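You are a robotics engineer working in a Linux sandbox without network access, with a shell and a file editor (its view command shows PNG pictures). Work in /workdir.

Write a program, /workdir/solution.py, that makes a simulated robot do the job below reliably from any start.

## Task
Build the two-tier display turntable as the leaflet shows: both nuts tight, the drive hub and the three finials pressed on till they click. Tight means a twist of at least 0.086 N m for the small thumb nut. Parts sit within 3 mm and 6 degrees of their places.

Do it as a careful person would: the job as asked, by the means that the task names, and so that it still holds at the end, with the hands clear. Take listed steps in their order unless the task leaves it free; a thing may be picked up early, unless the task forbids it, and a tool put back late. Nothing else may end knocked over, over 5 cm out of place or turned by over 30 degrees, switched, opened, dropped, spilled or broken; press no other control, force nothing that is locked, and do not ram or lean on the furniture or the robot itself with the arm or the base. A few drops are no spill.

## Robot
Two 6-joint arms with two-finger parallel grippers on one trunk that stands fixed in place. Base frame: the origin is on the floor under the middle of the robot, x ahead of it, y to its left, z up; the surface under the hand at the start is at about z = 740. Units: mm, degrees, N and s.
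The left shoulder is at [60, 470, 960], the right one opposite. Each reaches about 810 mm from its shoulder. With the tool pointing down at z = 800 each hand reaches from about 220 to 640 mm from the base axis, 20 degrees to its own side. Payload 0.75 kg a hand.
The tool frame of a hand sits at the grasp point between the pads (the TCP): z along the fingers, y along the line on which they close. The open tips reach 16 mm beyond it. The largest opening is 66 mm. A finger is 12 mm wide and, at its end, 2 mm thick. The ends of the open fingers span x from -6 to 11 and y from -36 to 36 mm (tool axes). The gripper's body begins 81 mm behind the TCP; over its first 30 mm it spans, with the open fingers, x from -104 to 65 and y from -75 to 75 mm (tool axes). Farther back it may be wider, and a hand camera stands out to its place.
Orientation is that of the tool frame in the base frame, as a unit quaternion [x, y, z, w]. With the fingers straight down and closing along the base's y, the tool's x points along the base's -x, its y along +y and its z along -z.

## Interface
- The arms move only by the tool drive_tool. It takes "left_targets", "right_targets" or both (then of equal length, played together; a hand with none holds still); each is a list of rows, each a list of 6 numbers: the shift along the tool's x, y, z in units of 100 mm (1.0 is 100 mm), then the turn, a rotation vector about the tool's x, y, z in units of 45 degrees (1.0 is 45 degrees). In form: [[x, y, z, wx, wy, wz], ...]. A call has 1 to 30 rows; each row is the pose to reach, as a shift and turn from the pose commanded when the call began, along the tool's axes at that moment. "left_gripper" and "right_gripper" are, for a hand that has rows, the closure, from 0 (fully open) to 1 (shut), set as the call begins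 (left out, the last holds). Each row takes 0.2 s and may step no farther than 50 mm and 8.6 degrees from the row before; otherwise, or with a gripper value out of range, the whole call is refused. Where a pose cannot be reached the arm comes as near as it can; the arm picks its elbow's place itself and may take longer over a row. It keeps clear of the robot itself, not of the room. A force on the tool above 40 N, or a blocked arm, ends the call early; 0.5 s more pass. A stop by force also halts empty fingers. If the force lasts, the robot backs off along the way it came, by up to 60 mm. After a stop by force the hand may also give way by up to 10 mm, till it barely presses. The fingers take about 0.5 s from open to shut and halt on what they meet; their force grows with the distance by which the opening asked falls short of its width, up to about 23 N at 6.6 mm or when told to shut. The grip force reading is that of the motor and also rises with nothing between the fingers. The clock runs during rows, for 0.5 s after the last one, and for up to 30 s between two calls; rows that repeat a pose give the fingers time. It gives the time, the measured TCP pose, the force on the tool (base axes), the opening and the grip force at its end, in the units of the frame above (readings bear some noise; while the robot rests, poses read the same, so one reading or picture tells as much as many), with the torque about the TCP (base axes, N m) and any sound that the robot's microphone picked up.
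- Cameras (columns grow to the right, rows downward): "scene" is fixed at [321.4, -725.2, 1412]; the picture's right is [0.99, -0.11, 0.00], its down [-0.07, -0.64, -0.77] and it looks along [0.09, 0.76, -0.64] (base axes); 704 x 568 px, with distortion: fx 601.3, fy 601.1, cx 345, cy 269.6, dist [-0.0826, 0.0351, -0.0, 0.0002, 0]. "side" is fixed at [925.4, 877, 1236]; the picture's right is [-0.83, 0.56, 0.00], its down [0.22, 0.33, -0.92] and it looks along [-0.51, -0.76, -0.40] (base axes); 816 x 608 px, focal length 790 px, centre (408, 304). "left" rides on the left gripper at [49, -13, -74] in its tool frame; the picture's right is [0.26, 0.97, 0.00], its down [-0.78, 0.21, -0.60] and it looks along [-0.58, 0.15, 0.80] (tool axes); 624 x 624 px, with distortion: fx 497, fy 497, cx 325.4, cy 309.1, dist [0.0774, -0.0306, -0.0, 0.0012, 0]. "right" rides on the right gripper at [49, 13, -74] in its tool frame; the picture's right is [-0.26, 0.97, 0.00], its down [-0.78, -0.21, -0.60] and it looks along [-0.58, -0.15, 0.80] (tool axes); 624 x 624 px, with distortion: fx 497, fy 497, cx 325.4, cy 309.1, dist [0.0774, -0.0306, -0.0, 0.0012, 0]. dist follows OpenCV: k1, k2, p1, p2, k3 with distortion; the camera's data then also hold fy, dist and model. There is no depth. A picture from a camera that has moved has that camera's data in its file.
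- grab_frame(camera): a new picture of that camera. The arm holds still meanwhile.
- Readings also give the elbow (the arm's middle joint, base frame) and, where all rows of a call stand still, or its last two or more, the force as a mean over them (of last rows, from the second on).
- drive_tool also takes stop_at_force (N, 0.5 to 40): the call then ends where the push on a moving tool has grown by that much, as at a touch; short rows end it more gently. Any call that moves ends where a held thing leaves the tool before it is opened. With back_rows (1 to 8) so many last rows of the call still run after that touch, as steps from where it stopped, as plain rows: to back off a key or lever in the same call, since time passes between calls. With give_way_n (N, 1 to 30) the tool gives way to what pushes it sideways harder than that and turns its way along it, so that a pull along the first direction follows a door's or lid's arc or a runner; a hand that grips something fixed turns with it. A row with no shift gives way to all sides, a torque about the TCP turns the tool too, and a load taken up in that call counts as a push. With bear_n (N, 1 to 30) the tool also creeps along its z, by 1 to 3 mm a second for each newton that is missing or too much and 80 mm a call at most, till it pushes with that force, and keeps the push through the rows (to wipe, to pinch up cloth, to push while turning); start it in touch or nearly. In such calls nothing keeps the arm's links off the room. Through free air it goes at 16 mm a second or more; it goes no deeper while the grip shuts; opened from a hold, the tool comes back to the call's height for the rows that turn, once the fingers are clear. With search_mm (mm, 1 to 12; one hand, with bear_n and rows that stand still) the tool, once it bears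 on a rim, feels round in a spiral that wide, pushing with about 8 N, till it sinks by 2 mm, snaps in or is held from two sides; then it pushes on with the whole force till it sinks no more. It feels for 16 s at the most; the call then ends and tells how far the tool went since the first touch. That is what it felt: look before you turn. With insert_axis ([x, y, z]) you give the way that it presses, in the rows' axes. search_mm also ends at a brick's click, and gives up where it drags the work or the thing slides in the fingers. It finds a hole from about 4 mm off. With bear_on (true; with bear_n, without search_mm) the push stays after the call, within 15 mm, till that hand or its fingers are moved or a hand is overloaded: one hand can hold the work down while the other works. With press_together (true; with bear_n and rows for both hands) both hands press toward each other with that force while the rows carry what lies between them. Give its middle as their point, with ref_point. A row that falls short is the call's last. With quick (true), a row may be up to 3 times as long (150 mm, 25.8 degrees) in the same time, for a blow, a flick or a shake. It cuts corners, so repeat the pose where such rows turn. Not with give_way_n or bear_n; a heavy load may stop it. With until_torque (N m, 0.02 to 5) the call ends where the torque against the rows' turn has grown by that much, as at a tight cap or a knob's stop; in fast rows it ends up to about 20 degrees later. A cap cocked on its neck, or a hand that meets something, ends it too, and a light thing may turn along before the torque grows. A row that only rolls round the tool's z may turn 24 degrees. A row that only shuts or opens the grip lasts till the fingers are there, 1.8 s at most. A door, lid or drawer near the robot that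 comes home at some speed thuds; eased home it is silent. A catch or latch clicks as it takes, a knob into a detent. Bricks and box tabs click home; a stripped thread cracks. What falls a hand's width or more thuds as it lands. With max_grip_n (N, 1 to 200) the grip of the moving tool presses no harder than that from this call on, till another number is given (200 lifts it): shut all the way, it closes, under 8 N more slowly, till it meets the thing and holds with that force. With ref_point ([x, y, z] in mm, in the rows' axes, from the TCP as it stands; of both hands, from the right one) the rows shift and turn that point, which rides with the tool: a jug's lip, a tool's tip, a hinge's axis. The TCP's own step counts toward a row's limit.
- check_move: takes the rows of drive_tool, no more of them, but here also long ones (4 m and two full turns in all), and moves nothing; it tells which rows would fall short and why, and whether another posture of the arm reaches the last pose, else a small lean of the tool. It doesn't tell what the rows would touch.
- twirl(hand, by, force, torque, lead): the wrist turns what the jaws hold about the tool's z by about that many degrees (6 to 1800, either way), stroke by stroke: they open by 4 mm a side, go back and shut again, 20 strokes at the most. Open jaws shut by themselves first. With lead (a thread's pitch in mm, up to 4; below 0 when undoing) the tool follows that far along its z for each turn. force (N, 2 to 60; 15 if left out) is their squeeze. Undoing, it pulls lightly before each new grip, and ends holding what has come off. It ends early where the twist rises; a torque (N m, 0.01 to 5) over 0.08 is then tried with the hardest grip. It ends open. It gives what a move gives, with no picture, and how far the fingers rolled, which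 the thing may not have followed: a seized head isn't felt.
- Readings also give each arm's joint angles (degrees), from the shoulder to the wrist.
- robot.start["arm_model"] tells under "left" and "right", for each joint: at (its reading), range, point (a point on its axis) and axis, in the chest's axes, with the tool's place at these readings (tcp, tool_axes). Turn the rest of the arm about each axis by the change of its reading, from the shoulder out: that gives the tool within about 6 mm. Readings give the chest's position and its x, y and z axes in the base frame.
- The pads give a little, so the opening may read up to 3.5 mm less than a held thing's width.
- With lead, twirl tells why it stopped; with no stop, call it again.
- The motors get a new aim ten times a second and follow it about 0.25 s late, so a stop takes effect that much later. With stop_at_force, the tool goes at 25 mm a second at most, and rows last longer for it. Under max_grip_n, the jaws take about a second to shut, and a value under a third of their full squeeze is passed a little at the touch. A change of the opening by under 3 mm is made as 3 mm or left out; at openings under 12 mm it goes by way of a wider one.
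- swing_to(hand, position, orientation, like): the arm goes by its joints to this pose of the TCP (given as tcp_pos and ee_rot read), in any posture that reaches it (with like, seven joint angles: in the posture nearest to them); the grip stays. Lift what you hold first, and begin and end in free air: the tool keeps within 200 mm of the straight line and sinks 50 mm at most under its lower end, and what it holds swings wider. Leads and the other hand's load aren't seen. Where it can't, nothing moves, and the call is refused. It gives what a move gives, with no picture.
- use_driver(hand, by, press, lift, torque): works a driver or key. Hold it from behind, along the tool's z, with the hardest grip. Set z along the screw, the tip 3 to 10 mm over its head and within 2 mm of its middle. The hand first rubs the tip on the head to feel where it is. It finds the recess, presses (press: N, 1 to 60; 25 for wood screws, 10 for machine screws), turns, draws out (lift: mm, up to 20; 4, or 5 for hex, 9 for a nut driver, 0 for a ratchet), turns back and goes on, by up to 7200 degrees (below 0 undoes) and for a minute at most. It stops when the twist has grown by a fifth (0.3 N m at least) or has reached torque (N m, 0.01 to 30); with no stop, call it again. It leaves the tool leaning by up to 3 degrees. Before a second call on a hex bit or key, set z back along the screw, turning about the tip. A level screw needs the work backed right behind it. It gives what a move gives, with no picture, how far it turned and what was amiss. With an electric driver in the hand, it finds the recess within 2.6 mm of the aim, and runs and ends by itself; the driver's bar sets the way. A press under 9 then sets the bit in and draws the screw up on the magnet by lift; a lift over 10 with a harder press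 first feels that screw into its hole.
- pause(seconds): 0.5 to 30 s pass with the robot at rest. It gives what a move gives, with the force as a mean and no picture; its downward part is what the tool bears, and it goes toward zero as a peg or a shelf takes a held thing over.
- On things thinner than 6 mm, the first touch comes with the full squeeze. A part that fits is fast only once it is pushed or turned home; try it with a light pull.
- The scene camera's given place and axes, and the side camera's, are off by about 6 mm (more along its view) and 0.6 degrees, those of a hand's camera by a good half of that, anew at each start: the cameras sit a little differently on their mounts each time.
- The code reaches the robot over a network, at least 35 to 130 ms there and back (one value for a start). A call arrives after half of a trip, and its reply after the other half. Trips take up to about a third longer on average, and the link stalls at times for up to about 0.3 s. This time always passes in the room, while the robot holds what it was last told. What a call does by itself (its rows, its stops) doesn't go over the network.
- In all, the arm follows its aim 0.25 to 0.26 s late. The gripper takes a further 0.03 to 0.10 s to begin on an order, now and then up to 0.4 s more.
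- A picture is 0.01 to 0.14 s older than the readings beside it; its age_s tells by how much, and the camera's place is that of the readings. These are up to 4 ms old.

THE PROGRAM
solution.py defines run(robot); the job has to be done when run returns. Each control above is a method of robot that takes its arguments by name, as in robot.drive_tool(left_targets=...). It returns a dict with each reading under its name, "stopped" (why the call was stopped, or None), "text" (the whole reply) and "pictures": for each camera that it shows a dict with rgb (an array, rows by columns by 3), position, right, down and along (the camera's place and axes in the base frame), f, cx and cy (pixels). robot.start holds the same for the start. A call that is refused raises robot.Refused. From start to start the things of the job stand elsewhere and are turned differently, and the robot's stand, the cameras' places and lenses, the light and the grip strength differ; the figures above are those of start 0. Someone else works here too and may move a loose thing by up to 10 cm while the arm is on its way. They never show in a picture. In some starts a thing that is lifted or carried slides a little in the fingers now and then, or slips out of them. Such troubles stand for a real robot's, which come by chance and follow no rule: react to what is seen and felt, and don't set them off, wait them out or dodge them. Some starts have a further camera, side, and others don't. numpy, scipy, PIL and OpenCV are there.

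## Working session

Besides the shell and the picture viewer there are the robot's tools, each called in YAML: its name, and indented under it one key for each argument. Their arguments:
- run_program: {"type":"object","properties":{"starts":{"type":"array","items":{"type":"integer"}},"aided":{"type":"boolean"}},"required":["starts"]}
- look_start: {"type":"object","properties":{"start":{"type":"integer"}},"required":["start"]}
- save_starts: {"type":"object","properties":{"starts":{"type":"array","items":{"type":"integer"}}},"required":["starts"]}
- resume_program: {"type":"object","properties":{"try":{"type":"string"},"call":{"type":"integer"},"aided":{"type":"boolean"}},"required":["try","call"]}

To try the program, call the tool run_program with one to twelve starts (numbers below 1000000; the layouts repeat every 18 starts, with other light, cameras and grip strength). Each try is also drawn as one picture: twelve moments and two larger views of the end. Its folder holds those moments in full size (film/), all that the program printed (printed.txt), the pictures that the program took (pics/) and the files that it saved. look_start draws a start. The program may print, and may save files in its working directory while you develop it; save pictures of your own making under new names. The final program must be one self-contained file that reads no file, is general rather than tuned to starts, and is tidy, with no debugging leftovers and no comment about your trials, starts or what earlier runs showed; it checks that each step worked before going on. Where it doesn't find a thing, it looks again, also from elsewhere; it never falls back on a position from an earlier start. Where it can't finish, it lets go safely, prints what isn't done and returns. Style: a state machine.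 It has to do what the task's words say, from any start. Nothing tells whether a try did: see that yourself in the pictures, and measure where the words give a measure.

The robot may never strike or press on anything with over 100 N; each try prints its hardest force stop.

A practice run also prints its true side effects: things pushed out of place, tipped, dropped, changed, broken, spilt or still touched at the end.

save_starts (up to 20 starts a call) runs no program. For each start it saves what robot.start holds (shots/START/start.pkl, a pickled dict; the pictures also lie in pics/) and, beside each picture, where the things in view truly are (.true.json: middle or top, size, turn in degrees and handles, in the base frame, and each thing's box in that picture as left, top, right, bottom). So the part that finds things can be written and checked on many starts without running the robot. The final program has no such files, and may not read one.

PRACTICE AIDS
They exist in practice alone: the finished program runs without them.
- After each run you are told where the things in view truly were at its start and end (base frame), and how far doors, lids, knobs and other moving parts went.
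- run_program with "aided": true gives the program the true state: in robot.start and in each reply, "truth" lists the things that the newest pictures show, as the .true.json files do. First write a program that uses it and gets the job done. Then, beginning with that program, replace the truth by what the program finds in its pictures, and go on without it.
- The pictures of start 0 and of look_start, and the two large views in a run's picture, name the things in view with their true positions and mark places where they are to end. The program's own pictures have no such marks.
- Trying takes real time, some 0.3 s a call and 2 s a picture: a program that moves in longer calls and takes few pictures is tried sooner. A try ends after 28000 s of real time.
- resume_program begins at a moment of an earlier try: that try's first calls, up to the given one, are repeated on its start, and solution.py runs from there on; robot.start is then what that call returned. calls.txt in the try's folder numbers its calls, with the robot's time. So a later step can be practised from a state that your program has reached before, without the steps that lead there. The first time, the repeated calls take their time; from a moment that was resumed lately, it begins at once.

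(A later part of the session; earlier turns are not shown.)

```bash
cd /workdir && cat src/d_parts.py src/e_chain.py
```

```text
from c_view import *  # dev

# ---------------------------------------------------------------------------
# The kit: the shape of each part, how it can lie, and how it can be held
# ---------------------------------------------------------------------------

TABLE_TOP = 740.0
PLATE = 11.5
MOTOR_AT, STUD_SPAN, STUD_TOP = -14.05, 28.85, 30.15
SOCKET_RADIUS, PILLAR_RADIUS = 68.1, 52.15
TOOL_DOWN = np.diag([-1.0, 1.0, -1.0, 1.0])
TIP = np.array([2.6, 0.0, 16.0])


def polar(r, angle):
    return r * np.cos(np.radians(angle)), r * np.sin(np.radians(angle))


def base_shape():
    s, outline = Shape(2.5), []
    for k in range(4):
        corner = rz(90 * k) @ shift(82.7, 82.7)
        s.circle(12.3, 0, corner, 0, 90)
        s.line(*apply(rz(90 * k), [(95, -82.7, 0), (95, 82.7, 0)]))
        outline += [apply(corner, (*polar(12.3, a), 0))[:2] for a in (0, 30, 60, 90)]
    s.prism(outline, -PLATE, 0, edges=False)
    wall = [(0, 0), (0, 6.73), (4, 7.93), (4, 0), (1.2, 7.93)]
    for k in range(4):
        for i, (a, b) in enumerate([(12.4, 9.4), (9.4, 12.4)] * 2):
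            at = rz(45 + 90 * k) @ shift(SOCKET_RADIUS) @ rz(90 * i)
            s.solid(apply(at, [(a + x, side * (b + x), z) for x, z in wall for side in (-1, 1)]), 'grey')
            for x, z in wall[:4]:
                s.line(*apply(at, [(a + x, -b - x, z), (a + x, b + x, z)]))
            s.line(*apply(at, [(a + 4, b + 4, 0), (a + 4, b + 4, 7.93)]))
    at, angles = shift(0, MOTOR_AT), np.linspace(-52.7, 232.7, 13)
    for a, b in zip(angles, angles[1:]):
        s.prism([polar(25.85, a), polar(30.9, a), polar(30.9, b), polar(25.85, b)], 0, 7.7, 'grey', at, False)
    for z in (0, 7.7):
        for r in (25.3, 30.9):
            s.circle(r, z, at, angles[0], angles[-1])
        for a in angles[[0, -1]]:
            s.line(*apply(at, [(*polar(25.3, a), z), (*polar(30.9, a), z)]))
    for side in (-1, 1):
        s.lathe([(3.4, 0), (3.4, 18.64)], None, at @ shift(side * STUD_SPAN), [1])
        s.lathe([(2.03, 18.64), (2.03, 28.4), (1.0, STUD_TOP)], None, at @ shift(side * STUD_SPAN), [2])
    return s


def fence_shape():
    s = Shape()
    s.box(-108, 108, -108, 108, -PLATE, 0)
    return s


def motor_shape():
    s = Shape(2)
    s.lathe([(24.67, 0), (24.67, 18.74)], 'green')
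    s.lathe([(19.7, 18.74), (19.7, 18.94)], rims=[1])
    ear = [(21, -8.7), (32.45, -5), (33.6, -2.5), (33.6, 2.5), (32.45, 5), (21, 8.7)]
    for at in (rz(0), rz(180)):
        s.circle(2.24, 19, at @ shift(STUD_SPAN))
        s.prism(ear, 18.2, 19, None, at, False)
        for a, b in zip(ear, ear[1:]):
            s.line(*apply(at, [(*a, 19), (*b, 19)]))
    s.lathe([(4.56, 18.74), (4.56, 23.3)], None, shift(0, -MOTOR_AT))
    s.lathe([(3.03, 23.3), (3.03, 34.1), (2.3, 34.9)], None, shift(0, -MOTOR_AT), [1])
    s.box(-13.57, 13.57, -29.7, -21.5, 0.3, 18.4)
    s.box(-11.8, 11.8, -40.15, -29.7, 3.4, 17.7)
    for side in (-1, 1):
        s.box(side * 3.2, side * 8, -47.1, -40.15, 10.1, 10.9)
    return s


def nut_shape():
    s = Shape(1.0)
    s.lathe([(7.55, 0), (7.55, 11.8)], 'brass')
    for z in (0, 11.8):
        s.circle(2.33, z)
    return s


def hub_shape():
    s = Shape(1.2)
    s.lathe([(14.04, 0), (14.04, 9.35)], 'red')
    s.lathe([(5, 9.35), (5, 13.6), (4, 14.64)], 'red', rims=[0, 2])
    s.circle(3.2, 0)
    for k in range(3):
        rib = [(-3, 9.35), (3, 9.35), (3, 11.3), (0.86, 14.63), (-0.86, 14.63), (-3, 11.3)]
        s.prism(rib, 3, 13.8, 'red', rz(120 * k + 90) @ rx(90))
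    return s


def fork_shape(block, slot, top, colour):
    """Two slotted walls that take a roller's axle, which lies along x."""
    s = Shape(1.5)
    if block:
        s.box(-12, 12, -9, 9, 0, block, colour)
    for x in (-12, 6):
        s.box(x, x + 6, -9, 9, block, slot, colour)
        for side in (-1, 1):
            prong = np.array([(2.8, slot), (9, slot), (9, top), (4.8, top), (2.8, top - 2)]) * [side, 1]
            s.prism(prong, x, x + 6, colour, rz(90) @ rx(90))
    return s


def roller_shape(s, at=np.eye(4)):
    s.lathe([(10.9, -5), (12, -3.9), (12, 3.9), (10.9, 5)], 'orange', at, [0, 3])
    s.lathe([(8.85, -5.1), (8.85, 5.1)], None, at)
    s.lathe([(2.5, -11.6), (2.5, 11.6)], None, at)
    return s


def platter_shape():
    s = Shape(2.5)
    s.lathe([(90, 0), (90, 5)], 'grey')
    s.lathe([(14.9, 5), (14.9, 24.1)], 'grey')
    s.lathe([(19.7, -7), (19.7, 0)], 'grey', rims=[0])
    for k in range(3):
        at = rz(120 * k) @ shift(PILLAR_RADIUS)
        s.lathe([(9, 5), (9, 19.3)], 'grey', at, [1])
        s.circle(4.9, 19.3, at)
    return s


def pillar_shape(s):
    s.lathe([(4.5, 0), (4.5, 13.3)], rims=[0])
    s.lathe([(8, 13.3), (8, 63.6)], rims=[0])
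    s.lathe([(8, 63.6), (8, 63.8)], 'grey', rims=[1])
    s.lathe([(3.97, 63.8), (3.97, 75.1), (2.55, 77.75)], 'grey', rims=[0, 2])
    return s


def holder_shape():
    s = Shape(1.5)
    s.lathe([(12.4, 0), (12.4, 13)])
    return s


def cradle_shape():
    return fork_shape(0, 10.85, 18.4, None)


def tier_shape():
    s = Shape(2.5)
    s.lathe([(66, 0), (66, 4.9)], 'grey')
    s.lathe([(16, 4.9), (16, 19.7)], 'grey')
    for k in range(3):
        s.circle(4.35, 4.9, rz(120 * k) @ shift(PILLAR_RADIUS))
    return s


def finial_shape():
    s = Shape(1.0)
    s.lathe([(8.96, 0), (8.96, 10)], 'brass', rims=[0])
    s.ball(8.96, 10, 'brass')
    s.circle(4, 0)
    return s


def finger_solids(width):
    blade = [(8.38, 0.0, 15.76), (-1.37, -0.14, 15.41), (8.19, 1.56, 16.32), (-1.37, 1.5, 15.61),
             (14.46, 15.62, -15.27), (-21.68, 5.58, -40.1), (-22, 22, -40), (21, 5, -40), (19, 26, -40)]
    root = [(x, y, z) for x, z in ((20, -36), (27.5, -43), (29, -52), (20, -66), (-22, -66), (-24, -40))
            for y in (4, 28)]
    return [(np.array(solid) + [0, width / 2, 0]) * [1, side, 1] for side in (-1, 1) for solid in (blade, root)]


@lru_cache(maxsize=None)
def finger_shape(width):
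    s = Shape()
    for k, solid in enumerate(finger_solids(width)):
        s.solid(solid, 'black')
        for a, b in ((0, 1), (1, 5), (2, 4)) if k % 2 == 0 else ():
            s.line(solid[a], solid[b])
    return s.close()


@lru_cache(maxsize=None)
def hand_points(width):
    """Points on the finger tips, on the rest of the fingers, and on the gripper's body and cameras."""
    rings = []
    for s in (0, 0.05, 0.11, 0.18, 0.26, 0.36, 0.48, 0.62, 0.8, 1.0, 1.25):
        blade = finger_solids(width)[2]
        ring = blade[[0, 2, 3, 1]] * (1 - s) + blade[[7, 8, 6, 5]] * s
        ring[1, 1] += 4 * min(s, max(1 - s, 0))
        ring = np.concatenate([np.linspace(ring[i - 1], ring[i], 2 + int(4 * s), False) for i in range(4)])
        rings.append(np.r_[ring, ring * [1, -1, 1]])
    body = [(x, y, z) for x in (-30, -10, 10, 30) for y in np.arange(-75, 76, 15) for z in (-81, -111)]
    body += [(x, y, z) for x in (-104, -88, -72, -55) for y in (-25, -8, 8, 25) for z in (-81, -130)]
    body += [(x, y, z) for x, z in ((44, -72), (55, -70), (66, -81), (66, -105)) for y in (-21, -7, 7, 21)]
    return np.concatenate(rings[:5]), np.concatenate(rings[5:]), np.array(body, float)


class Grasp:
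    """The tool's pose in a part's frame, and the part's width between the fingers."""

    def __init__(self, centre, closing, pitch, depth, width, cost, tip):
        self.pose = shift(*centre) @ rz(closing) @ ry(pitch) @ TOOL_DOWN @ shift(*(depth * UP - tip))
        self.width, self.cost = width, cost

    def clears(self, shape):
        tips, fingers, body = (apply(self.pose, points) for points in hand_points(round(self.width + 2)))
        return shape.clearance(np.r_[tips, fingers]).min() > 0.3 and shape.clearance(body).min() > 6


def grasps(centre, closings, depths, width, steepest=180, tip=TIP):
    pitches = [p for p in (*range(-45, 46, 5), *range(60, 301, 15)) if abs(wrap(p)) <= steepest]
    return [Grasp(centre, closing, pitch, depth, width, cost, tip)
            for closing in closings for pitch in pitches for cost, depth in enumerate(depths)]


class Kind:
    """One kind of part. period is the turn about z that leaves it the same (0: any); flip is another such turn."""

    def __init__(self, name, shape, colour, period, rests=(), holds=(), flip=None, count=1, mass=0.02):
        self.name, self.shape, self.colour, self.period = name, shape.close(), colour, period
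        self.count, self.mass, self.skin = count, mass, np.r_[shape.corners, shape.edges[::3, :3]]
        self.grasps = [grasp for grasp in holds if grasp.clears(shape)]
        self.rests = [shift(z=-apply(r, shape.corners)[:, 2].min()) @ r for r in (np.eye(4), *rests)]
        self.flips = [np.eye(4)] + ([] if flip is None else [flip])
        self.symmetries = np.array([f @ rz(a) for f in self.flips for a in np.arange(0, 360, period or 15)])

    def nearest(self, pose, other):
        """Of the poses that look the same as pose, the one that is turned least from other."""
        options = []
        for flip in self.flips:
            m = (inv(pose @ flip) @ other)[:2, :2]
            angle = heading((m[0, 0] + m[1, 1], m[1, 0] - m[0, 1]))
            options.append(pose @ flip @ rz(angle - wrap(angle, self.period) if self.period else angle))
        return max(options, key=lambda option: (option[:3, :3] * other[:3, :3]).sum())

    def miss(self, pose, goal):
        """How far a pose is from a goal, in mm and in degrees."""
        pose, centre = self.nearest(pose, goal), self.shape.centre
        return norm(apply(pose, centre) - apply(goal, centre)), norm(to_twist(inv(goal) @ pose)[3:])


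BASE = Kind('base', base_shape(), None, 360)
FENCE = Kind('fence', fence_shape(), None, 90)
CRADLE = Kind('cradle', cradle_shape(), None, 180)
HOLDER = Kind('holder', holder_shape(), None, 0)
MOTOR = Kind('motor', motor_shape(), 'green', 360, [rx(-162), ry(80), ry(-80), rx(-90)],
             grasps((0, 0, 14), (52, -52, 128, -128), (4, 2), 49.3), mass=0.09)
NUT = Kind('nut', nut_shape(), 'brass', 0, [ry(90)], grasps((0, 0, 5.9), [0], (2.5, 1), 15.1, tip=TIP * [0.3, 1, 1]),
           flip=shift(z=11.8) @ rx(180), count=2)
HUB = Kind('hub', hub_shape(), 'red', 120, [rx(180), ry(90)],
           grasps((0, 0, 5), range(0, 120, 15), (2.5, 1), 28.1))
BRACKET = Kind('bracket', fork_shape(15.8, 27.4, 35, 'blue'), 'blue', 180, [rx(90), ry(90), rx(180)],
               grasps((0, 0, 18), [90], (5, 2), 24) + grasps((0, 0, 14), [0], (3, 0), 18), count=4)
ROLLER = Kind('roller', roller_shape(Shape()), 'orange', 0, [ry(90), ry(38.5)], grasps((0, 0, 0), [0], (5, 3), 24),
              flip=rx(180), count=4)
PLATTER = Kind('platter', platter_shape(), 'grey', 120, [],
               grasps((0, 0, 13), range(0, 120, 15), (5, 2), 30, 45), mass=0.2)
PILLAR = Kind('pillar', pillar_shape(Shape()), 'grey', 0, [ry(90)], grasps((0, 0, 50), [0], (5,), 16), count=3)
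TIER = Kind('tier', tier_shape(), 'grey', 120, [], grasps((0, 0, 11), range(0, 120, 15), (3.5, 1), 32, 45), mass=0.09)
FINIAL = Kind('finial', finial_shape(), 'brass', 0, [ry(90)], grasps((0, 0, 6), [0], (3, 1), 17.9), count=3)
ROLLER.rests, PILLAR.rests = ROLLER.rests[1:], PILLAR.rests[1:]
IN_CRADLE = shift(z=13.35) @ ry(90)
CRADLED = Kind('cradled', roller_shape(cradle_shape(), IN_CRADLE), 'orange', 180)
STANDING = Kind('standing', pillar_shape(holder_shape()), 'grey', 0)
SEATS = {ROLLER: (CRADLE, IN_CRADLE), PILLAR: (HOLDER, np.eye(4))}
SEATED = {CRADLED: ROLLER, STANDING: PILLAR}

# The leaflet's steps: a kind of part, the kind that it goes on, its places there, and how high above them it enters.
STEPS = [(MOTOR, BASE, [shift(0, MOTOR_AT, 0.5)], 11.5),
         (NUT, BASE, [shift(side * STUD_SPAN, MOTOR_AT, 19.5) for side in (-1, 1)], 10.7),
         (HUB, MOTOR, [shift(0, -MOTOR_AT, 25.4)], 9.5),
         (BRACKET, BASE, [rz(45 + 90 * k) @ shift(SOCKET_RADIUS) for k in range(4)], 8.0),
         (ROLLER, BRACKET, [shift(z=29.9) @ ry(90)], 7.6),
         (PLATTER, HUB, [shift(z=16.0) @ rz(-30)], 5.6),
         (PILLAR, PLATTER, [rz(120 * k) @ shift(PILLAR_RADIUS, 0, 6) for k in range(3)], 13.5),
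         (TIER, PLATTER, [shift(z=69.8)], 14.0),
         (FINIAL, TIER, [rz(120 * k) @ shift(PILLAR_RADIUS, 0, 4.9) for k in range(3)], 9.4)]

# How high above its place a part may rest until it is screwed or pressed home.
STANDS_PROUD = {NUT: 7.5, HUB: 4.0, FINIAL: 4.0}
from d_parts import *  # dev

# ---------------------------------------------------------------------------
# Kinematics of the two arms
# ---------------------------------------------------------------------------

UPPER_ARM, FOREARM, WRIST_TO_TCP, UPPER_ARM_KINK = 305.94, 300.0, 199.7, 11.31
JOINT_LOW = np.array([-170.0, -100.0, 31.0, -100.0, 12.0, -170.0])
JOINT_HIGH = np.array([170.0, 67.0, 160.0, 100.0, 123.0, 170.0])
FLANGE = ry(-90) @ TOOL_DOWN @ shift(z=WRIST_TO_TCP)


class Chain:
    """The six joints of one arm, from the shoulder to the wrist."""

    def __init__(self, side):
        self.sign = -1 if side == 'left' else 1
        self.shoulder = np.array([60.0, -470.0 * self.sign, 960.0])

    def frames(self, q):
        """The pose of each joint after its turn, then that of the tool."""
        q = np.transpose(q)
        waist = shift(*self.shoulder) @ rz(self.sign * q[0])
        upper = waist @ ry(q[1] + UPPER_ARM_KINK)
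        fore = upper @ shift(z=UPPER_ARM) @ ry(q[2] - UPPER_ARM_KINK - 90)
        roll = fore @ shift(FOREARM) @ rx(self.sign * q[3])
        pitch = roll @ ry(q[4])
        twist = pitch @ rx(self.sign * q[5])
        return waist, upper, fore, roll, pitch, twist, twist @ FLANGE

    def forward(self, q):
        return self.frames(q)[-1]

    def inverse(self, poses):
        """Joint angles for a tool pose, or for an array of them."""
        wrist = poses[..., :3, 3] - WRIST_TO_TCP * poses[..., :3, 2] - self.shoulder
        bearing = np.arctan2(wrist[..., 1], wrist[..., 0])
        slope = np.arctan2(np.hypot(wrist[..., 0], wrist[..., 1]), wrist[..., 2])
        d = np.clip(np.linalg.norm(wrist, axis=-1), 50, UPPER_ARM + FOREARM - 0.1)
        upper = slope - np.arccos((UPPER_ARM**2 + d**2 - FOREARM**2) / (2 * UPPER_ARM * d))
        fore = slope + np.arccos((FOREARM**2 + d**2 - UPPER_ARM**2) / (2 * FOREARM * d))
        c, s = np.cos(bearing), np.sin(bearing)
        x = np.stack([c * np.sin(fore), s * np.sin(fore), np.cos(fore)], -1)
        y = np.stack([-s, c, 0 * c], -1)
        hand = np.stack([x, y, np.cross(x, y)], -2) @ poses[..., :3, :3] @ FLANGE[:3, :3].T
        q = np.stack([self.sign * bearing, upper, fore - upper,
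                      self.sign * np.arctan2(hand[..., 1, 0], -hand[..., 2, 0]),
                      np.arccos(np.clip(hand[..., 0, 0], -1, 1)),
                      self.sign * np.arctan2(hand[..., 0, 1], hand[..., 0, 2])], -1)
        return np.degrees(q) + [0, -UPPER_ARM_KINK, UPPER_ARM_KINK, 0, 0, 0]

    def axes(self, frames):
        columns = ((2, self.sign), (1, 1), (1, 1), (0, self.sign), (1, 1), (0, self.sign))
        return np.array([f[:3, i] * sign for f, (i, sign) in zip(frames, columns)])

    def jacobian(self, q):
        """The tool's shift (mm) and turn (degrees) in base axes for each degree of each joint."""
        frames = self.frames(q)
        axes = self.axes(frames)
        levers = frames[-1][:3, 3] - np.array([f[:3, 3] for f in frames[:6]])
        return np.c_[np.radians(np.cross(axes, levers)), axes].T

    def load(self, q, payload=0.0):
        """The torque (N m) that gravity puts on each joint."""
        frames = self.frames(q)
        axes, origins = self.axes(frames), np.array([f[:3, 3] for f in frames[:6]])
        torque = np.zeros(6)
        for mass, link, centre in ((0.8, 1, (0, 0, 214)), (0.75, 2, (180, 0, 0)), (0.8, 6, (0, 0, -115)),
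                                   (payload, 6, (0, 0, 15))):
            moments = np.cross(apply(frames[link], centre) - origins, -UP * mass * 0.00981)
            torque += (moments * axes).sum(1) * (np.arange(6) <= link)
        return torque
```

```bash
cd /workdir && cat src/f_arm.py src/g_world.py
```

```text
from e_chain import *  # dev

# ---------------------------------------------------------------------------
# Driving one arm. Each joint trails its aim by a sag and by a slack from friction.
# ---------------------------------------------------------------------------

FULL_OPENING = 66.0
JOINT_STIFFNESS = np.array([43.0, 265.0, 227.0, 10.0, 37.0, 10.0])
DEAD_BAND = np.array([0.02, 0.03, 0.04, 0.04, 0.04, 0.1])
LEARNING = np.array([0.6, 0.4, 0.35, 0.35, 0.35, 0.3])


class Stopped(Exception):
    """The robot ended a move early."""


class Arm(Chain):
    """An arm with its calibration. Poses are true ones, joint angles are as the robot reads them."""

    def __init__(self, robot, side):
        super().__init__(side)
        self.robot, self.side = robot, side
        along, right = unit([-0.577, -0.1525 * self.sign, 0.8025]), unit([-0.1525 * self.sign, 0.577, 0])
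        self.listed_mount = shift(48.7, 13 * self.sign, -73.3)
        self.listed_mount[:3, :3] = np.c_[right, np.cross(along, right), along]
        self.finger_mount = self.mount = self.listed_mount
        self.offsets, self.drift, self.footing = np.zeros(6), np.zeros(3), np.eye(4)
        self.bias, self.way = np.zeros((2, 6)), np.zeros(6)
        self.payload, self.heard, self.balance = 0.0, '', np.ones(3)
        self.note(robot.start)
        self.aim = self.q

    @property
    def pose(self):
        return self.tool(self.q)

    def excess(self, q):
        """How far the true joint angles lie from the read ones: fixed offsets, and a drift of the tool."""
        q = np.clip(q, JOINT_LOW - 3, JOINT_HIGH + 3)
        return self.offsets + 100 * (self.inverse(shift(*self.drift / 100) @ self.forward(q)) - q)

    def tool(self, q):
        return self.footing @ self.forward(q + self.excess(q))

    def joints(self, poses):
        q = true = self.inverse(inv(self.footing) @ poses)
        for _ in range(8 if true.ndim == 1 else 3):
            q = true - self.excess(q)
        return q

    def room(self, poses):
        """How many degrees the joints stay inside their limits at these poses."""
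        q = self.joints(poses)
        return np.minimum(q - JOINT_LOW, JOINT_HIGH - q).min(-1)

    def note(self, reply):
        """Takes the readings from a reply, merging the rounded joint angles with the rounded pose."""
        q = np.delete(np.array(reply[self.side + '_joint angles'], float), 2)
        model = self.forward(q)
        rotation = Rotation.from_quat(reply[self.side + '_ee_rot']) * Rotation.from_matrix(model[:3, :3].T)
        miss = np.r_[reply[self.side + '_tcp_pos'] - model[:3, 3], rotation.as_rotvec(degrees=True), np.zeros(6)]
        weights = 1 / np.repeat([0.15, 0.08, 0.05, 0.05], 3)
        rows = np.r_[self.jacobian(q), np.eye(6)] * weights[:, None]
        self.q = q + np.linalg.lstsq(rows, miss * weights, rcond=None)[0]
        self.width = float(reply[self.side + '_grip_width'])
        self.reply = reply
        self.heard += ' '.join(line for line in reply['text'].lower().splitlines() if line.startswith('heard'))

    def view(self, picture):
        view = View(picture)
        view.q = self.inverse(view.given @ inv(self.listed_mount))
        view.arm, view.width = self, self.width
        return self.register(view)

    def register(self, view):
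        """Places one of this arm's views by the present calibration."""
        view.tool = self.tool(view.q)
        view.pose = view.tool @ self.mount
        view.blockers = [(finger_shape(round(view.width)), view.tool)]
        view.balance, view.maps = np.float32(self.balance), {}
        return view

    def look(self):
        picture = self.robot.grab_frame(camera=self.side)['pictures'][self.side]
        view = self.view(picture)
        keep(view, picture)  # dev
        return view

    def lag(self, q, way):
        """By how much the joints stand beyond their aims after moving that way (0: midway in their slack)."""
        weight = self.load(q)[1]
        sag = np.array([0, 0.21 * weight, 0.25, 0, 0.15, 0]) + self.deflection(q, self.payload * 9.81)
        slack = np.array([0.16, 0.5 + 0.087 * abs(weight), 0.3, 0.15, 0.3, 0.17])
        return sag + self.bias.mean(0) - way * (slack + (self.bias[0] - self.bias[1]) / 2)

    def deflection(self, q, force, point=TIP):
        """How far the joints give under a downward force at a point of the tool."""
        jacobian = self.jacobian(q)
        lever = self.forward(q)[:3, :3] @ point
        sink = -(jacobian[2] + np.radians(np.cross(jacobian[3:].T, lever))[:, 2])
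        return np.degrees(np.degrees(sink) * force / 1000 / JOINT_STIFFNESS)

    def take(self, reply, aim):
        self.note(reply)
        self.aim = aim
        trace(self)  # dev
        if reply['stopped']:
            self.aim = self.q
            raise Stopped(reply['stopped'])

    def send(self, aims, opening=None, **options):
        """Drives through joint aims, one a row. The tool strays from them by a millimetre or two."""
        rows = []
        for aim in aims:
            last = rows[-1] if rows else self.aim
            step = to_twist(inv(self.forward(last)) @ self.forward(aim))
            count = int(max(norm(step[:3]) / 47, norm(step[3:]) / 8.2, abs(aim[5] - last[5]) / 8.2)) + 1
            rows += list(np.linspace(last, aim, count + 1)[1:])
        if opening is not None:
            options[self.side + '_gripper'] = float(np.clip(1 - opening / FULL_OPENING, 0, 1))
        for first in range(0, len(rows), 30):
            origin, part = inv(self.forward(self.aim)), rows[first:first + 30]
            targets = [(to_twist(origin @ self.forward(aim)) / np.repeat([100, 45], 3)).tolist() for aim in part]
            self.take(self.robot.drive_tool(**{self.side + '_targets': targets}, **options), part[-1])

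    def set_aim(self, aim):
        """Gives the joints a nearby aim, which they then have exactly."""
        pose = self.forward(aim)
        try:
            self.take(self.robot.swing_to(hand=self.side, position=pose[:3, 3].tolist(),
                                          orientation=Rotation.from_matrix(pose[:3, :3]).as_quat().tolist(),
                                          like=np.insert(aim, 2, 0).tolist()), aim)
        except self.robot.Refused:
            self.send([aim])

    def reach(self, pose):
        return np.clip(self.joints(pose), JOINT_LOW - 1, JOINT_HIGH + 1)

    def step(self, pose, free=True, push=0.0):
        """A short and exact move, with a downward push. In free air it also shows how the joints lag."""
        q = self.reach(pose)
        way = np.sign(q - self.q) * (np.abs(q - self.q) > DEAD_BAND)
        if way[1] * self.way[1] < 0 and not push:
            self.set_aim(self.q - self.lag(self.q, 0.7 * way))
        self.set_aim(q - self.lag(q, np.where(way != 0, way, 0.5 * self.way)) + self.deflection(q, push))
        self.way = np.where(way != 0, way, self.way)
        if free:
            miss = np.clip(self.q - q, -0.6, 0.6) * (way != 0)
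            self.bias += LEARNING * miss * np.where([way < 0, way > 0], 1, 0.3)

    def follow(self, path, opening=None):
        """Drives through joint angles, one a row, taking up the slack."""
        aims, last = [], self.q
        for q in path:
            way = np.sign(q - last) * (np.abs(q - last) > DEAD_BAND / np.sqrt(len(path)))
            aims.append(q - self.lag(q, way))
            self.way, last = np.where(way != 0, way, self.way), q
        self.send(aims + aims[-1:] * 2, opening)

    def sweep(self, corners, opening=None, speed=1.0):
        """Goes through joint angles at an even pace, starting and ending gently."""
        corners = np.array([self.q, *corners])
        dense = np.concatenate([np.linspace(a, b, 8, False) for a, b in zip(corners, corners[1:])] + [corners[-1:]])
        poses = [self.forward(q) for q in dense]
        steps = [to_twist(inv(a) @ b) for a, b in zip(poses, poses[1:])]
        gone = np.cumsum([0] + [max(norm(s[:3]) / 42, norm(s[3:]) / 7.5, 1e-6) for s in steps])
        k = np.arange(int(gone[-1] / speed) + 3)
        pace = np.cumsum(np.minimum(1, np.minimum(0.5 * (k + 1), 0.12 * 2.5**k[::-1].clip(0, 9))))
        marks = pace / pace[-1] * gone[-1]
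        self.follow(np.array([np.interp(marks, gone, column) for column in dense.T]).T, opening)

    def shift_by(self, offset):
        """Moves the tool in a straight line, with care over the first stretch."""
        start = self.pose
        for share in (0.3, 1.0):
            self.step(shift(*(share * offset)) @ start, share == 1)

    def error(self, target, point, along):
        """How far a point of the tool has yet to go along a line, and by how much it is beside it."""
        offset = apply(target, point) - apply(self.pose, point)
        return float(offset @ along), norm(offset - along * (offset @ along))

    def approach(self, target, point, along, stops, tolerance):
        """Steps along the line to a target, halting so far from it, and then onto that line if it is beside it."""
        for ahead in stops:
            self.step(shift(*(-ahead * along)) @ target)
            log('   step', round(ahead, 1), np.round(self.error(target, point, along), 2))  # dev
        for _ in range(4):
            ahead, beside = self.error(target, point, along)
            if beside < tolerance:
                break
            self.step(shift(*(-max(ahead, stops[-1]) * along)) @ target)
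            log('   again', np.round(self.error(target, point, along), 2))  # dev

    def settle(self, target, point, tolerance):
        """Steps until a point of the tool is at its target."""
        for _ in range(5):
            if norm(apply(target, point) - apply(self.pose, point)) < tolerance:
                break
            self.step(target)

    def creep(self, target, point, along, stride, force=0.0):
        """Goes along a line in short steps, pushing up to that hard where it is held up; tells what is left."""
        push = 0.0
        for _ in range(16):
            ahead = self.error(target, point, along)[0]
            if ahead < 0.7 or push > force:
                break
            length = min(stride, ahead)
            self.step(shift(*((length - ahead) * along)) @ target, False, -push * along[2])
            moved = ahead - self.error(target, point, along)[0]
            log('   creep', push, np.round(self.error(target, point, along), 2))  # dev
            push = push + 2.5 if moved < 0.3 * length else max(push - 2.5, 0)
        return self.error(target, point, along)[0]

    def press(self, target, point):
        """Presses a point of the tool straight down, harder and harder; tells whether something snapped."""
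        self.heard = ''
        for push in np.arange(6, 45, 3.5):
            q = self.reach(shift(z=self.error(target, point, -UP)[0] - 0.5) @ target)
            give = self.deflection(q, push)
            self.way = np.clip(2 * give, -1, 1)
            self.set_aim(q - self.lag(q, self.way) + give)
            force = self.reply[self.side + '_contact_force']
            log('   press', push, np.round(self.error(target, point, -UP), 2), force, (self.q - q).round(1))  # dev
            if self.heard or force[2] > 31 or norm(force) > 35:
                break
        return 'snap' in self.heard or 'click' in self.heard

    def roll(self, angle):
        """Turns the last joint alone to an angle, counted clockwise about the tool's z."""
        self.set_aim(np.r_[(self.q - self.lag(self.q, 0))[:5], angle * self.sign])

    def twist(self, angle, torque):
        """Turns the last joint by an angle; tells whether the torque against it reached that much on the way."""
        rows = [[0, 0, 0, 0, 0, a / 45] for a in np.linspace(0, angle, min(30, abs(angle) // 4) + 1)[1:]]
        self.relax()
        try:
            self.take(self.robot.drive_tool(**{self.side + '_targets': rows}, until_torque=torque),
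                      self.aim + [0, 0, 0, 0, 0, angle * self.sign])
        except Stopped as stop:
            if 'torque' not in str(stop):
                raise
            self.relax()
            return True
        return False

    def jaws(self, opening):
        self.send([self.aim] * 4, opening)

    def relax(self):
        """Takes the push off without moving."""
        self.set_aim(self.q - self.lag(self.q, 0))
from f_arm import *  # dev

# ---------------------------------------------------------------------------
# What stands where, as a list of things and as a map of heights
# ---------------------------------------------------------------------------

MAP_CORNER, MAP_SIZE = np.array([-100, -900]), np.array([1100, 1800])
STAND_FRONT, STAND_TOP, STRAY_HEIGHT = 200, 912.0, 36.0


class Slot:
    """A place for a part, fixed to a parent thing (or None: on the mat); final ones belong to the build."""

    def __init__(self, kind, parent, offset, entry, final=True):
        self.kind, self.parent, self.offset, self.entry, self.final = kind, parent, offset, entry, final

    @property
    def leeway(self):
        """How high above its place a part may seem to stand and still be in it."""
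        return STANDS_PROUD.get(self.kind, min(2.6, self.entry - 3.5))

    @property
    def pose(self):
        return self.offset if self.parent is None else self.parent.pose @ self.offset


class Thing:
    """A part or a fixture at a pose, with the slot in which it sits and those that it offers."""

    def __init__(self, kind, pose):
        self.kind, self.pose, self.slot, self.mapped = kind, pose, None, None
        self.slots = [Slot(part, self, offset, entry) for part, parent, offsets, entry in STEPS
                      if parent is kind for offset in offsets]
        self.failed, self.fast = [], False

    def failures(self, arms):
        """For each arm and grasp, a cost for like grasps that have failed."""
        holds = np.array([grasp.pose for grasp in self.kind.grasps])
        costs = np.zeros((len(arms), len(holds)))
        for side, hold in self.failed:
            costs[[arm.side for arm in arms].index(side)] += 1 + 4 * (np.abs(holds - hold)[:, :3, :3].max((1, 2)) < 0.2)
        return costs

    def rests_on(self, other):
        return self is other or bool(self.slot and self.slot.parent and self.slot.parent.rests_on(other))

    @property
    def centre(self):
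        return apply(self.pose, self.kind.shape.centre)

    @property
    def bottom(self):
        return apply(self.pose, self.kind.shape.corners)[:, 2].min()

    @property
    def body(self):
        return self.kind.shape, self.pose

    def relief(self):
        """The map cells around the thing, and its height over each."""
        if self.mapped is None or self.mapped[0] is not self.pose:
            corners = apply(self.pose, self.kind.shape.corners)[:, :2] - MAP_CORNER
            low, high = (np.clip(c, 0, MAP_SIZE).astype(int) for c in (corners.min(0), corners.max(0) + 2))
            x, y = np.mgrid[low[0]:high[0], low[1]:high[1]] + MAP_CORNER[:, None, None]
            eye = self.centre + 2e4 * UP
            rays = unit(np.c_[x.ravel(), y.ravel(), np.full(x.size, self.centre[2])] - eye)
            distance = self.kind.shape.cast(apply(inv(self.pose), eye), rays @ self.pose[:3, :3])[0]
            heights = np.maximum(eye[2] + distance * rays[:, 2], 0).reshape(x.shape)
            self.mapped = self.pose, np.s_[low[0]:high[0], low[1]:high[1]], heights
        return self.mapped[1:]


class Heights:
    """The height of the scene over each square millimetre, also with all things grown sideways."""

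    def __init__(self, things, floor, hollow=None):
        self.map = np.full(MAP_SIZE, floor, np.float32)
        if hollow is not None and hollow.bottom < floor:
            centre = (hollow.centre[:2] - MAP_CORNER).astype(int)
            cv2.circle(self.map, centre[::-1].tolist(), 50, float(hollow.bottom), -1)
        self.map[:STAND_FRONT - MAP_CORNER[0]] = STAND_TOP
        for thing in things:
            cells, heights = thing.relief()
            self.map[cells] = np.maximum(self.map[cells], heights)
        self.grown, self.floor = {0: self.map}, floor
        self.lowest_view = floor + (70 if things else 125)

    def under(self, points, margin=0):
        if margin not in self.grown:
            disc = cv2.getStructuringElement(cv2.MORPH_ELLIPSE if margin < 9 else cv2.MORPH_RECT,
                                             (2 * margin + 1,) * 2)
            self.grown[margin] = cv2.dilate(self.map, disc)
        cell = np.clip(points[..., :2] - MAP_CORNER + 0.5, 0, MAP_SIZE - 1).astype(int)
        return self.grown[margin][cell[..., 0], cell[..., 1]]

    def gap(self, poses, points, margin):
        """For each pose, how far the lowest of some points stays above the grown scene."""
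        points = points @ poses[..., :3, :3].swapaxes(-1, -2) + poses[..., None, :3, 3]
        return (points[..., 2] - self.under(points, margin)).min(-1)

    def hand_gap(self, poses, opening, spare=0):
        tips, fingers, body = hand_points(round(opening))
        return np.minimum.reduce([self.gap(poses, tips, 1 + spare), self.gap(poses, fingers, 3 + spare) - 1,
                                  self.gap(poses, body, 8 + spare) - 4])


def route(arm, goal, heights, opening, load=None):
    """Joint angles that lead to a pose over everything in the way; load are points of a held part."""
    start, end = np.clip(arm.q, JOINT_LOW, JOINT_HIGH), arm.joints(goal)

    def raised(q, height):
        pose = arm.tool(q)
        pose[2, 3] = max(pose[2, 3], height)
        inward = unit((arm.shoulder - pose[:3, 3]) * [1, 1, 0])
        for _ in range(40):
            if arm.joints(pose)[2] >= JOINT_LOW[2]:
                break
            pose[:3, 3] += 2 * inward
        return np.clip(arm.joints(pose), JOINT_LOW, JOINT_HIGH)

    def gaps(qs):
        poses = arm.tool(qs)
        lowest_parts = TIP[None] if load is None else load
        depth = (poses[:, 2, :3] @ lowest_parts.T).min(1) + poses[:, 2, 3] - heights.floor
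        return np.minimum.reduce([heights.hand_gap(poses, opening, 12), heights.gap(poses, lowest_parts, 13),
                                  depth - STRAY_HEIGHT + 10])

    lowest = min(arm.pose[2, 3], goal[2, 3])
    for height in np.arange(lowest, 1100, 12):
        corners = [raised(start, height), raised(end, height)]
        if gaps(np.linspace(*corners, 50)).min() > 14:
            break
    return corners + [end]


def viewpoints(arm, target, distance, heights):
    """The reachable tool poses from which the camera looks at a point from that far."""
    poses = np.array([rz(a) @ ry(b) @ TOOL_DOWN for a in range(0, 360, 15) for b in range(-40, 41, 8)])
    poses[:, :3, 3] = target - poses[:, :3, :3] @ apply(arm.mount, distance * UP)
    poses = poses[(arm.room(poses) > 4) & (poses[:, 2, 3] > heights.lowest_view)]
    sight = apply(arm.mount, np.outer(np.linspace(0, 0.7 * distance, 12), UP))
    clear = (heights.hand_gap(poses, FULL_OPENING, 12) > 14) & (heights.gap(poses, sight, 13) > 10)
    return poses[clear]


def slant(arm, poses):
    """The angle between the camera's axis and the vertical."""
    return np.degrees(np.arccos(np.clip(-poses[..., 2, :3] @ arm.mount[:3, 2], -1, 1)))
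```

```bash
cd /workdir && cat src/h_find.py src/i_spot.py
```

```text
from g_world import *  # dev

# ---------------------------------------------------------------------------
# Finding large things in pictures, and calibrating the arms on them
# ---------------------------------------------------------------------------

MAT_COLOUR = np.array([1.12, 1.0, 0.825])


def peaks(view, kind, level, face, yaws, count=3):
    """Likely poses of a flat thing at a level, from the edges of its face at that height."""
    grid = np.stack(np.meshgrid(*[np.arange(-450, 450, 2.5)] * 2, [0], indexing='ij'), -1)[:, :, 0]
    grid += view.on_level(view.middle, level + face)
    uv = view.project(grid)
    lab = sample(cv2.GaussianBlur(view.lab, (0, 0), 1.2), uv)
    gx, gy = np.gradient(lab, axis=(0, 1))
    scale = view.bare_of_fingers(uv) / ((gx**2 + gy**2).sum(2) + (0.04 * (lab[..., 0] + 30))**2)
    fields = [cv2.GaussianBlur(np.float32(f.sum(2) * scale), (0, 0), 1.0) for f in (gx**2 - gy**2, 2 * gx * gy)]
    edges = kind.shape.edges
    edges = edges[(np.abs(edges[:, 2] - face) < 4.5) & (np.abs(edges[:, 5]) < 0.1)]
    reach = int(np.abs(edges[:, :2]).max() * 1.45 / 2.5) + 1
    best, best_yaw = np.full(uv.shape[:2], -1.0), np.zeros(uv.shape[:2])
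    for yaw in yaws:
        cells = np.round(apply(rz(yaw), edges[:, :3])[:, :2] / 2.5).astype(int) + reach
        angle = 2 * (np.arctan2(edges[:, 4], edges[:, 3]) + np.radians(yaw + 90))
        score = 0
        for field, weight in zip(fields, (np.cos(angle), np.sin(angle))):
            kernel = np.zeros((2 * reach + 1,) * 2, np.float32)
            np.add.at(kernel, tuple(cells.T), weight / len(edges))
            score = score + cv2.filter2D(field, -1, kernel, borderType=cv2.BORDER_CONSTANT)
        best_yaw[score > best] = yaw
        best = np.maximum(best, score)
    found = []
    for _ in range(count):
        i, j = np.unravel_index(best.argmax(), best.shape)
        found.append((float(best[i, j]), shift(*grid[i, j, :2], level) @ rz(best_yaw[i, j])))
        best[max(i - 8, 0):i + 9, max(j - 8, 0):j + 9] = -1
    return found


def best_yaw(view, kind, pose, others=()):
    """A disc's pose, turned about its axis to where its three holes or sleeves show."""
    edges = view.edges(kind.shape, pose, others)
    holes = kind.shape.edges[np.abs(np.linalg.norm(kind.shape.edges[:, :2], axis=1) - PILLAR_RADIUS) < 10]
    holes = Edges(holes[:, :3], holes[:, 3:], [np.full(len(holes), None)] * 2, None)
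    if len(edges.points) < 8:
        return pose
    scores = []
    for yaw in range(-60, 60, 2):
        seen = view.bare_of_fingers(view.project(apply(pose @ rz(yaw), holes.points)))
        scores.append((view.match(holes, pose @ rz(yaw), 1.5)[2] * seen).sum())
    return pose @ rz(2 * int(np.argmax(scores)) - 60)


def fit_large(view, kind, guess, reach, others=()):
    """A large thing in a view, from a guess that may be off by some pixels and, at first, in size."""
    best = None
    for nearer in (0, 12, -12, 24, -24):
        towards = unit(view.pose[:3, 3] - guess[:3, 3]) * nearer
        pose = view.slide(kind.shape, shift(*towards) @ guess, reach, others)[0]
        loose = doubt(pose, [20, 20, 20, 6, 6, 6])
        pose = view.fit(kind.shape, pose, loose, (10, 8, 6, 4, 3, 2, 1.5), others).pose
        if kind is not BASE:
            pose = best_yaw(view, kind, pose, others)
        fit = view.fit(kind.shape, pose, loose, (3, 1.5, 1.2), others)
        if best is None or fit.score > best.score:
            best = fit
        if best.score > 0.55:
            break
    return best


def find_moved(view, shape, pose, others):
    """The fit of a large shape that may have slid and turned on the level."""
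    edges = view.edges(shape, pose, others)
    coarse, options = view.shrunk(0.8 / view.scale_at(pose[:3, 3])), []
    if len(edges.points) < 120:
        return Fit(pose, 0.0, 0, None)
    for x, y, yaw in product((-30, -10, 10, 30), (-30, -10, 10, 30), (-5, 0, 5)):
        start, score = coarse.slide(shape, shift(x, y) @ pose @ rz(yaw), 10, others)
        options.append((score, placed(start, view.on_level(view.project(start[:3, 3]), pose[2, 3]))))
    fits = []
    for _, start in sorted(options, key=lambda option: -option[0])[:4]:
        stiffness = doubt(start, [15, 15, 1.0, 0.3, 0.3, 4])
        rough = coarse.fit(shape, start, stiffness, (4, 3, 2, 1.5), others)
        fits.append(view.fit(shape, rough.pose, stiffness, (3, 2, 1.3, 1.2), others, start))
    return max(fits, key=lambda fit: fit.score)


def find_large(views, kind):
    """The best sighting of the base, the platter or the tier in some views, as (view, fit), or None."""
    face = {BASE: 4, PLATTER: 5, TIER: 4.9}[kind]
    yaws, turns = (range(-45, 45, 6), (0, 90, 180, 270)) if kind is BASE else (range(0, 120, 10), (0,))
    options = [(score, k, pose) for k, view in enumerate(views)
               for score, pose in peaks(view, kind, TABLE_TOP + 19, face, yaws, 2)]
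    found = []
    for _, k, pose in sorted(options, key=lambda option: -option[0])[:5]:
        fit = max((fit_large(views[k], kind, pose @ rz(yaw), 8) for yaw in turns), key=lambda fit: fit.score)
        log('large', kind.name, k, round(_, 2), round(fit.score, 2), fit.count, to_twist(fit.pose))  # dev
        if fit.score > 0.45 and fit.count > 0.3 * len(kind.shape.edges) and abs(fit.pose[2, 3] - pose[2, 3]) < 35:
            found.append((views[k], fit))
            if fit.score > 0.65:
                break
    return max(found, key=lambda sighting: sighting[1].score, default=None)


def fit_fingers(arm, view):
    """The camera's pose on the gripper from the fingers' edges, and how well they fit."""
    view = copy(view)
    view.pose, view.blockers, pose = arm.listed_mount, [], np.eye(4)
    stiffness = doubt(pose, [4, 4, 4, 0.4, 0.4, 0.4])
    fit = view.fit(finger_shape(round(view.width)), pose, stiffness, (30, 20, 12, 6, 3, 1.5, 1.2))
    return inv(fit.pose) @ arm.listed_mount, fit.score


def mat_balance(sightings):
    """The gains that give the mat around the sighted things its known colour."""
    colours = []
    for view, thing, fit in sightings:
        ring = [polar(thing.kind.shape.radius + r, a) for r in (20, 35, 50) for a in range(0, 360, 6)]
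        ring = np.c_[fit.pose[:2, 3] + ring, np.full(len(ring), fit.pose[2, 3] - PLATE)]
        uv = view.project(ring)
        colours.append(sample(view.rgb, uv[None])[0, view.bare_of_fingers(uv)] + 4)
    colours = np.concatenate(colours)
    return MAT_COLOUR / np.median(colours / colours[:, 1:2], axis=0)


def sight_landmarks(views, landmarks, reach):
    """The (view, landmark, fit) sightings of landmarks that lie within some pixels of where they are expected."""
    sightings = []
    for view in views:
        for thing in landmarks:
            if view.bare_of_fingers(view.project(thing.centre) + np.array([[0, 0], [0, -60]])).any():
                fit = fit_large(view, thing.kind, thing.pose, reach)
                if fit.score > 0.45 and fit.count > 0.25 * len(thing.kind.shape.edges):
                    fit.pose = thing.kind.nearest(fit.pose, thing.pose)
                    sightings.append((view, thing, fit))
    return sightings


def adjust(arms, landmarks, sightings):
    """Finds the arms' errors and the poses of level landmarks from (view, landmark, fit) sightings."""
    arm_of = np.array([arms.index(view.arm) for view, _, _ in sightings])
    mark_of = [landmarks.index(thing) for _, thing, _ in sightings]
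    joints = np.array([view.q for view, _, _ in sightings])
    cameras = np.array([inv(fit.pose) @ view.pose for view, _, fit in sightings])
    stretch = 1 + 2 * ramp(joints[:, 2], 60, 35)
    weights = np.array([np.linalg.cholesky(inv(inv(fit.information) + np.diag(np.repeat([0.25 * s, 0.05], 3)**2))).T
                        for (_, _, fit), s in zip(sightings, stretch)])
    level = [shift(*thing.pose[:3, 3]) @ rz(heading(thing.pose[:, 0])) for thing in landmarks]
    per_arm = [1.5, 1.5, 1.5, 5, 4, 4] + [8] * 3 + [1] * 3 + [0.6, 0.6, 0.6, 0.12, 0.12, 0.08]
    expected = np.r_[per_arm, per_arm, np.tile([30, 30, 30, 0.05, 0.05, 10], len(landmarks))]

    def adopt(x):
        for arm, (offsets, place, mount) in zip(arms, x[:36].reshape(2, 3, 6)):
            arm.offsets, arm.drift, arm.footing = offsets, place[:3], shift(*place[3:])
            arm.mount = to_pose(mount) @ arm.finger_mount
        for thing, pose, change in zip(landmarks, level, x[36:].reshape(-1, 6)):
            thing.pose = pose @ to_pose(change)

    def misses(x):
        adopt(x)
        seen_from = np.zeros_like(cameras)
        for i, arm in enumerate(arms):
            seen_from[arm_of == i] = arm.tool(joints[arm_of == i]) @ arm.mount
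        marks = np.array([thing.pose for thing in landmarks])[mark_of]
        twists = to_twist(cameras @ inv(seen_from) @ marks)
        twists[:, 5] = wrap(twists[:, 5], np.array([thing.kind.period for thing in landmarks])[mark_of])
        return np.r_[(weights @ twists[..., None]).ravel(), x / expected]

    x = least_squares(misses, 0 * expected, x_scale=expected, loss='soft_l1', f_scale=20, max_nfev=30).x
    x = least_squares(misses, x, x_scale=expected, loss='cauchy', f_scale=3, max_nfev=30).x
    log('calibrated', len(sightings), 'rms', misses(x)[:-len(x)].reshape(-1, 6).std(1).round(1), x[:36].reshape(6, 6),  # dev
        [to_twist(t.pose) for t in landmarks])  # dev
    adopt(x)
from h_find import *  # dev

# ---------------------------------------------------------------------------
# Finding small parts by their colour and telling how they lie
# ---------------------------------------------------------------------------

PATCH_AREAS = {'green': (150, 3500), 'blue': (150, 3000), 'red': (150, 1100), 'orange': (70, 900),
               'brass': (45, 900), 'grey': (50, 420)}
SMALL_KINDS = (MOTOR, BRACKET, HUB, CRADLED, ROLLER, NUT, FINIAL, STANDING, PILLAR)


def patches(view, colour, level, mask):
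    """The middles of the patches of a colour that have about a part's size."""
    shown = np.uint8(view.colour(colour) > 0.55) & mask
    if colour == 'grey':
        shown &= view.lab[..., 0] > 70
    shown = cv2.morphologyEx(cv2.morphologyEx(shown, cv2.MORPH_OPEN, np.ones((2, 2))), cv2.MORPH_CLOSE, np.ones((5, 5)))
    found = []
    for outline in cv2.findContours(shown, cv2.RETR_EXTERNAL, cv2.CHAIN_APPROX_SIMPLE)[0]:
        hull = cv2.moments(cv2.convexHull(outline))
        if hull['m00'] > 25:
            middle = np.array([hull['m10'], hull['m01']]) / hull['m00']
            point = view.on_level(middle, level + (66 if colour == 'grey' else 12))
            low, high = PATCH_AREAS[colour]
            if low < hull['m00'] / view.scale_at(point)**2 < high and norm(point - view.pose[:3, 3]) < 620:
                found.append(middle)
    return found


def overlap(view, kind, pose, others=()):
    """How well the picture's colours around a part agree with its outline, from 0 to 1."""
    shape, centre = kind.shape, apply(pose, kind.shape.painted)
    span = np.linspace(-1, 1, 32) * ((12 if kind.colour == 'grey' else shape.radius) + 2) * view.scale_at(centre)
    uv = view.project(centre) + np.stack(np.meshgrid(span, span), -1)
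    like = sample(view.colour(kind.colour), uv).ravel()
    uv = uv.reshape(-1, 2)
    rays = view.rays(uv)
    distance, which = shape.cast(apply(inv(pose), view.pose[:3, 3]), rays @ pose[:3, :3])
    hit = np.isfinite(distance)
    painted = hit & np.array([colour is not None for colour in shape.colours])[which]
    other = view.depth(rays, list(others), 1.0)
    counts = view.bare_of_fingers(uv) & np.where(hit, painted & (other > distance - 2), np.isinf(other))
    if (painted & counts).sum() < 15:
        return 0.0
    inside, outside = like[counts & painted], like[counts & ~painted]
    return float(inside.sum() / (len(inside) + outside.sum()))


def explained(view, kind, pose, others=()):
    """The share of the picture's edges within a part's outline that are the part's own."""
    centre = apply(pose, kind.shape.centre)
    span = np.arange(-1, 1, 1 / 24) * (kind.shape.radius + 1) * view.scale_at(centre)
    uv = view.project(centre) + np.stack(np.meshgrid(span, span), -1)
    change = sum((sample(view.lab, uv + step) - sample(view.lab, uv - step))**2 for step in np.eye(2)).sum(2).ravel()
    change /= (sample(view.lab, uv)[..., 0].ravel() + 30)**2
    uv = uv.reshape(-1, 2)
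    rays = view.rays(uv)
    distance = view.depth(rays, [(kind.shape, pose)], 0.7)
    inside = (distance < view.depth(rays, view.blockers + list(others), 1.5))
    own = view.locate(view.edges(kind.shape, pose, others), pose)[0]
    if not len(own) or not inside.any():
        return 0.0
    weight = (change / (change + 0.08**2))[inside]**2
    return float(weight @ np.exp(-0.5 * (KDTree(own).query(uv[inside])[0] / 2)**2) / weight.sum())


def on_ground(pose, sideways=8, up=3.0, tilt=0.7, turned=20):
    return doubt(pose, [sideways, sideways, up, tilt, tilt, turned])


def refine(view, kind, pose, reach, others=(), tilt=0.7, up=3.0):
    """Fits a part that lies within some mm of a pose; the score also counts its colour."""
    scale = view.scale_at(apply(pose, kind.shape.centre))
    factor = min(1, 1.6 / scale)
    coarse, stiffness = view.shrunk(factor), on_ground(pose, 2 * reach + 4, up, tilt)
    start = coarse.slide(kind.shape, pose, 2 * int(reach * coarse.f / view.f * scale / 2 + 1), others)[0]
    ray = apply(start, kind.shape.centre) - view.pose[:3, 3]
    start = shift(*(ray * (pose[2, 3] - start[2, 3]) / ray[2])) @ start
    fit = coarse.fit(kind.shape, start, stiffness, (3, 2, 1.3), others)
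    fit = view.fit(kind.shape, fit.pose, stiffness, (2.5, 1.5, 1.2), others, start)
    fit.score *= overlap(view, kind, fit.pose, others)**0.7
    return fit


def identify(view, kind, uv, level, others=()):
    """Fits of a kind of part to a patch of its colour: lying on a level as usual, and in any way that fits better."""
    scale = view.scale_at(view.on_level(uv, level + 10))
    coarse, options = view.shrunk(min(1, 1.4 / scale)), []
    for rest in kind.rests:
        upright, scored, fits = abs(rest[2, 2]) > 0.99, [], []
        for yaw in range(0, max(kind.period, 1) if upright else 360, 15):
            middle = apply(rz(yaw) @ rest, kind.shape.painted)
            pose = shift(*(view.on_level(uv, level + middle[2]) - middle)) @ rz(yaw) @ rest
            scored.append(coarse.slide(kind.shape, pose, 8 if kind is MOTOR else 4, others))
        for pose, _ in sorted(scored, key=lambda option: -option[1])[:3]:
            fits.append(refine(view, kind, placed(pose, [*pose[:2, 3], level + rest[2, 3]]), 3, others))
            fits[-1].rank = fits[-1].score * explained(coarse, kind, fits[-1].pose, others)
        options.append(max(fits, key=lambda fit: fit.rank))
    rivals = sorted((fit for fit in options[1:] if fit.rank > options[0].rank), key=lambda fit: -fit.rank)
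    return options[:1] + rivals[:2]


def share_seen(view, kind, pose, others=()):
    """The share of a part that lies in the picture and is not hidden."""
    corners = apply(pose, kind.shape.corners[::len(kind.shape.corners) // 24 + 1])
    if apply(inv(view.pose), corners)[:, 2].min() < 20:
        return 0.0
    return float(view.sees(0.9 * corners + 0.1 * corners.mean(0), others).mean())


def merge(kind, pose, fits, stiffness):
    """The pose that agrees best with a first one and with fits from several views."""
    slop = np.diag(np.repeat([0.8, 0.3], 3)**2)
    twists = [to_twist(inv(pose) @ kind.nearest(fit.pose, pose)) for fit in fits]
    weights = [inv(inv(fit.information) + slop) * fit.score for fit in fits]
    trust = np.ones(len(fits))
    for _ in range(5):
        change = np.linalg.solve(stiffness + sum(t * w for t, w in zip(trust, weights)),
                                 sum(t * w @ twist for t, w, twist in zip(trust, weights, twists)))
        trust = [1 / (1 + (twist - change) @ w @ (twist - change) / 6) for w, twist in zip(weights, twists)]
    return pose @ to_pose(change)


def confirm(views, kind, pose, others=()):
    """A part's fit to all the views that should show it."""
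    centre = apply(pose, kind.shape.centre)
    views = [view for view in views if view.scale_at(centre) > 0.85 and share_seen(view, kind, pose, others) > 0.75]
    views = sorted(views, key=lambda view: -view.scale_at(centre))[:5]
    if not views:
        return Fit(pose, 0.0, 0, None)
    fits = [refine(view, kind, pose, 7, others, tilt=8 if kind is MOTOR else 0.7, up=6) for view in views]
    best = sorted(zip(fits, views), key=lambda pair: -pair[0].score)[:3]
    shares = [explained(view.shrunk(1.4 / view.scale_at(centre)), kind, fit.pose, others) for fit, view in best]
    found = Fit(merge(kind, pose, fits, on_ground(pose, 20, 6, 20)), np.mean([fit.score for fit, _ in best]), 0, None)
    found.rank = found.score * np.sqrt(np.mean(shares))
    return found


def fit_held(view, kind, pose):
    """Fits a part between the fingers, where it may have slid or swivelled."""
    scale = view.scale_at(apply(view.tool, TIP))
    coarse, fine, pivot = view.shrunk(1.5 / scale), view.shrunk(3.5 / scale), view.tool @ shift(*TIP - 4 * UP)
    best = None
    for pitch in (0, -10, 10, -25, 25):
        start = pivot @ ry(pitch) @ inv(pivot) @ pose
        stiffness = doubt(start, [6, 0.7, 6, 1.5, 8, 3], pivot)
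        fit = coarse.fit(kind.shape, coarse.slide(kind.shape, start, 8)[0], stiffness, (3, 2, 1.3), (), start)
        fit = fine.fit(kind.shape, fit.pose, stiffness, (2.5, 1.5, 1.2), (), start)
        best = fit if best is None or fit.score > best.score + 0.03 else best
        if best.score > 0.55:
            break
    show(view, [(kind.shape, best.pose)], f'held {best.score:.2f}')  # dev
    return best
```

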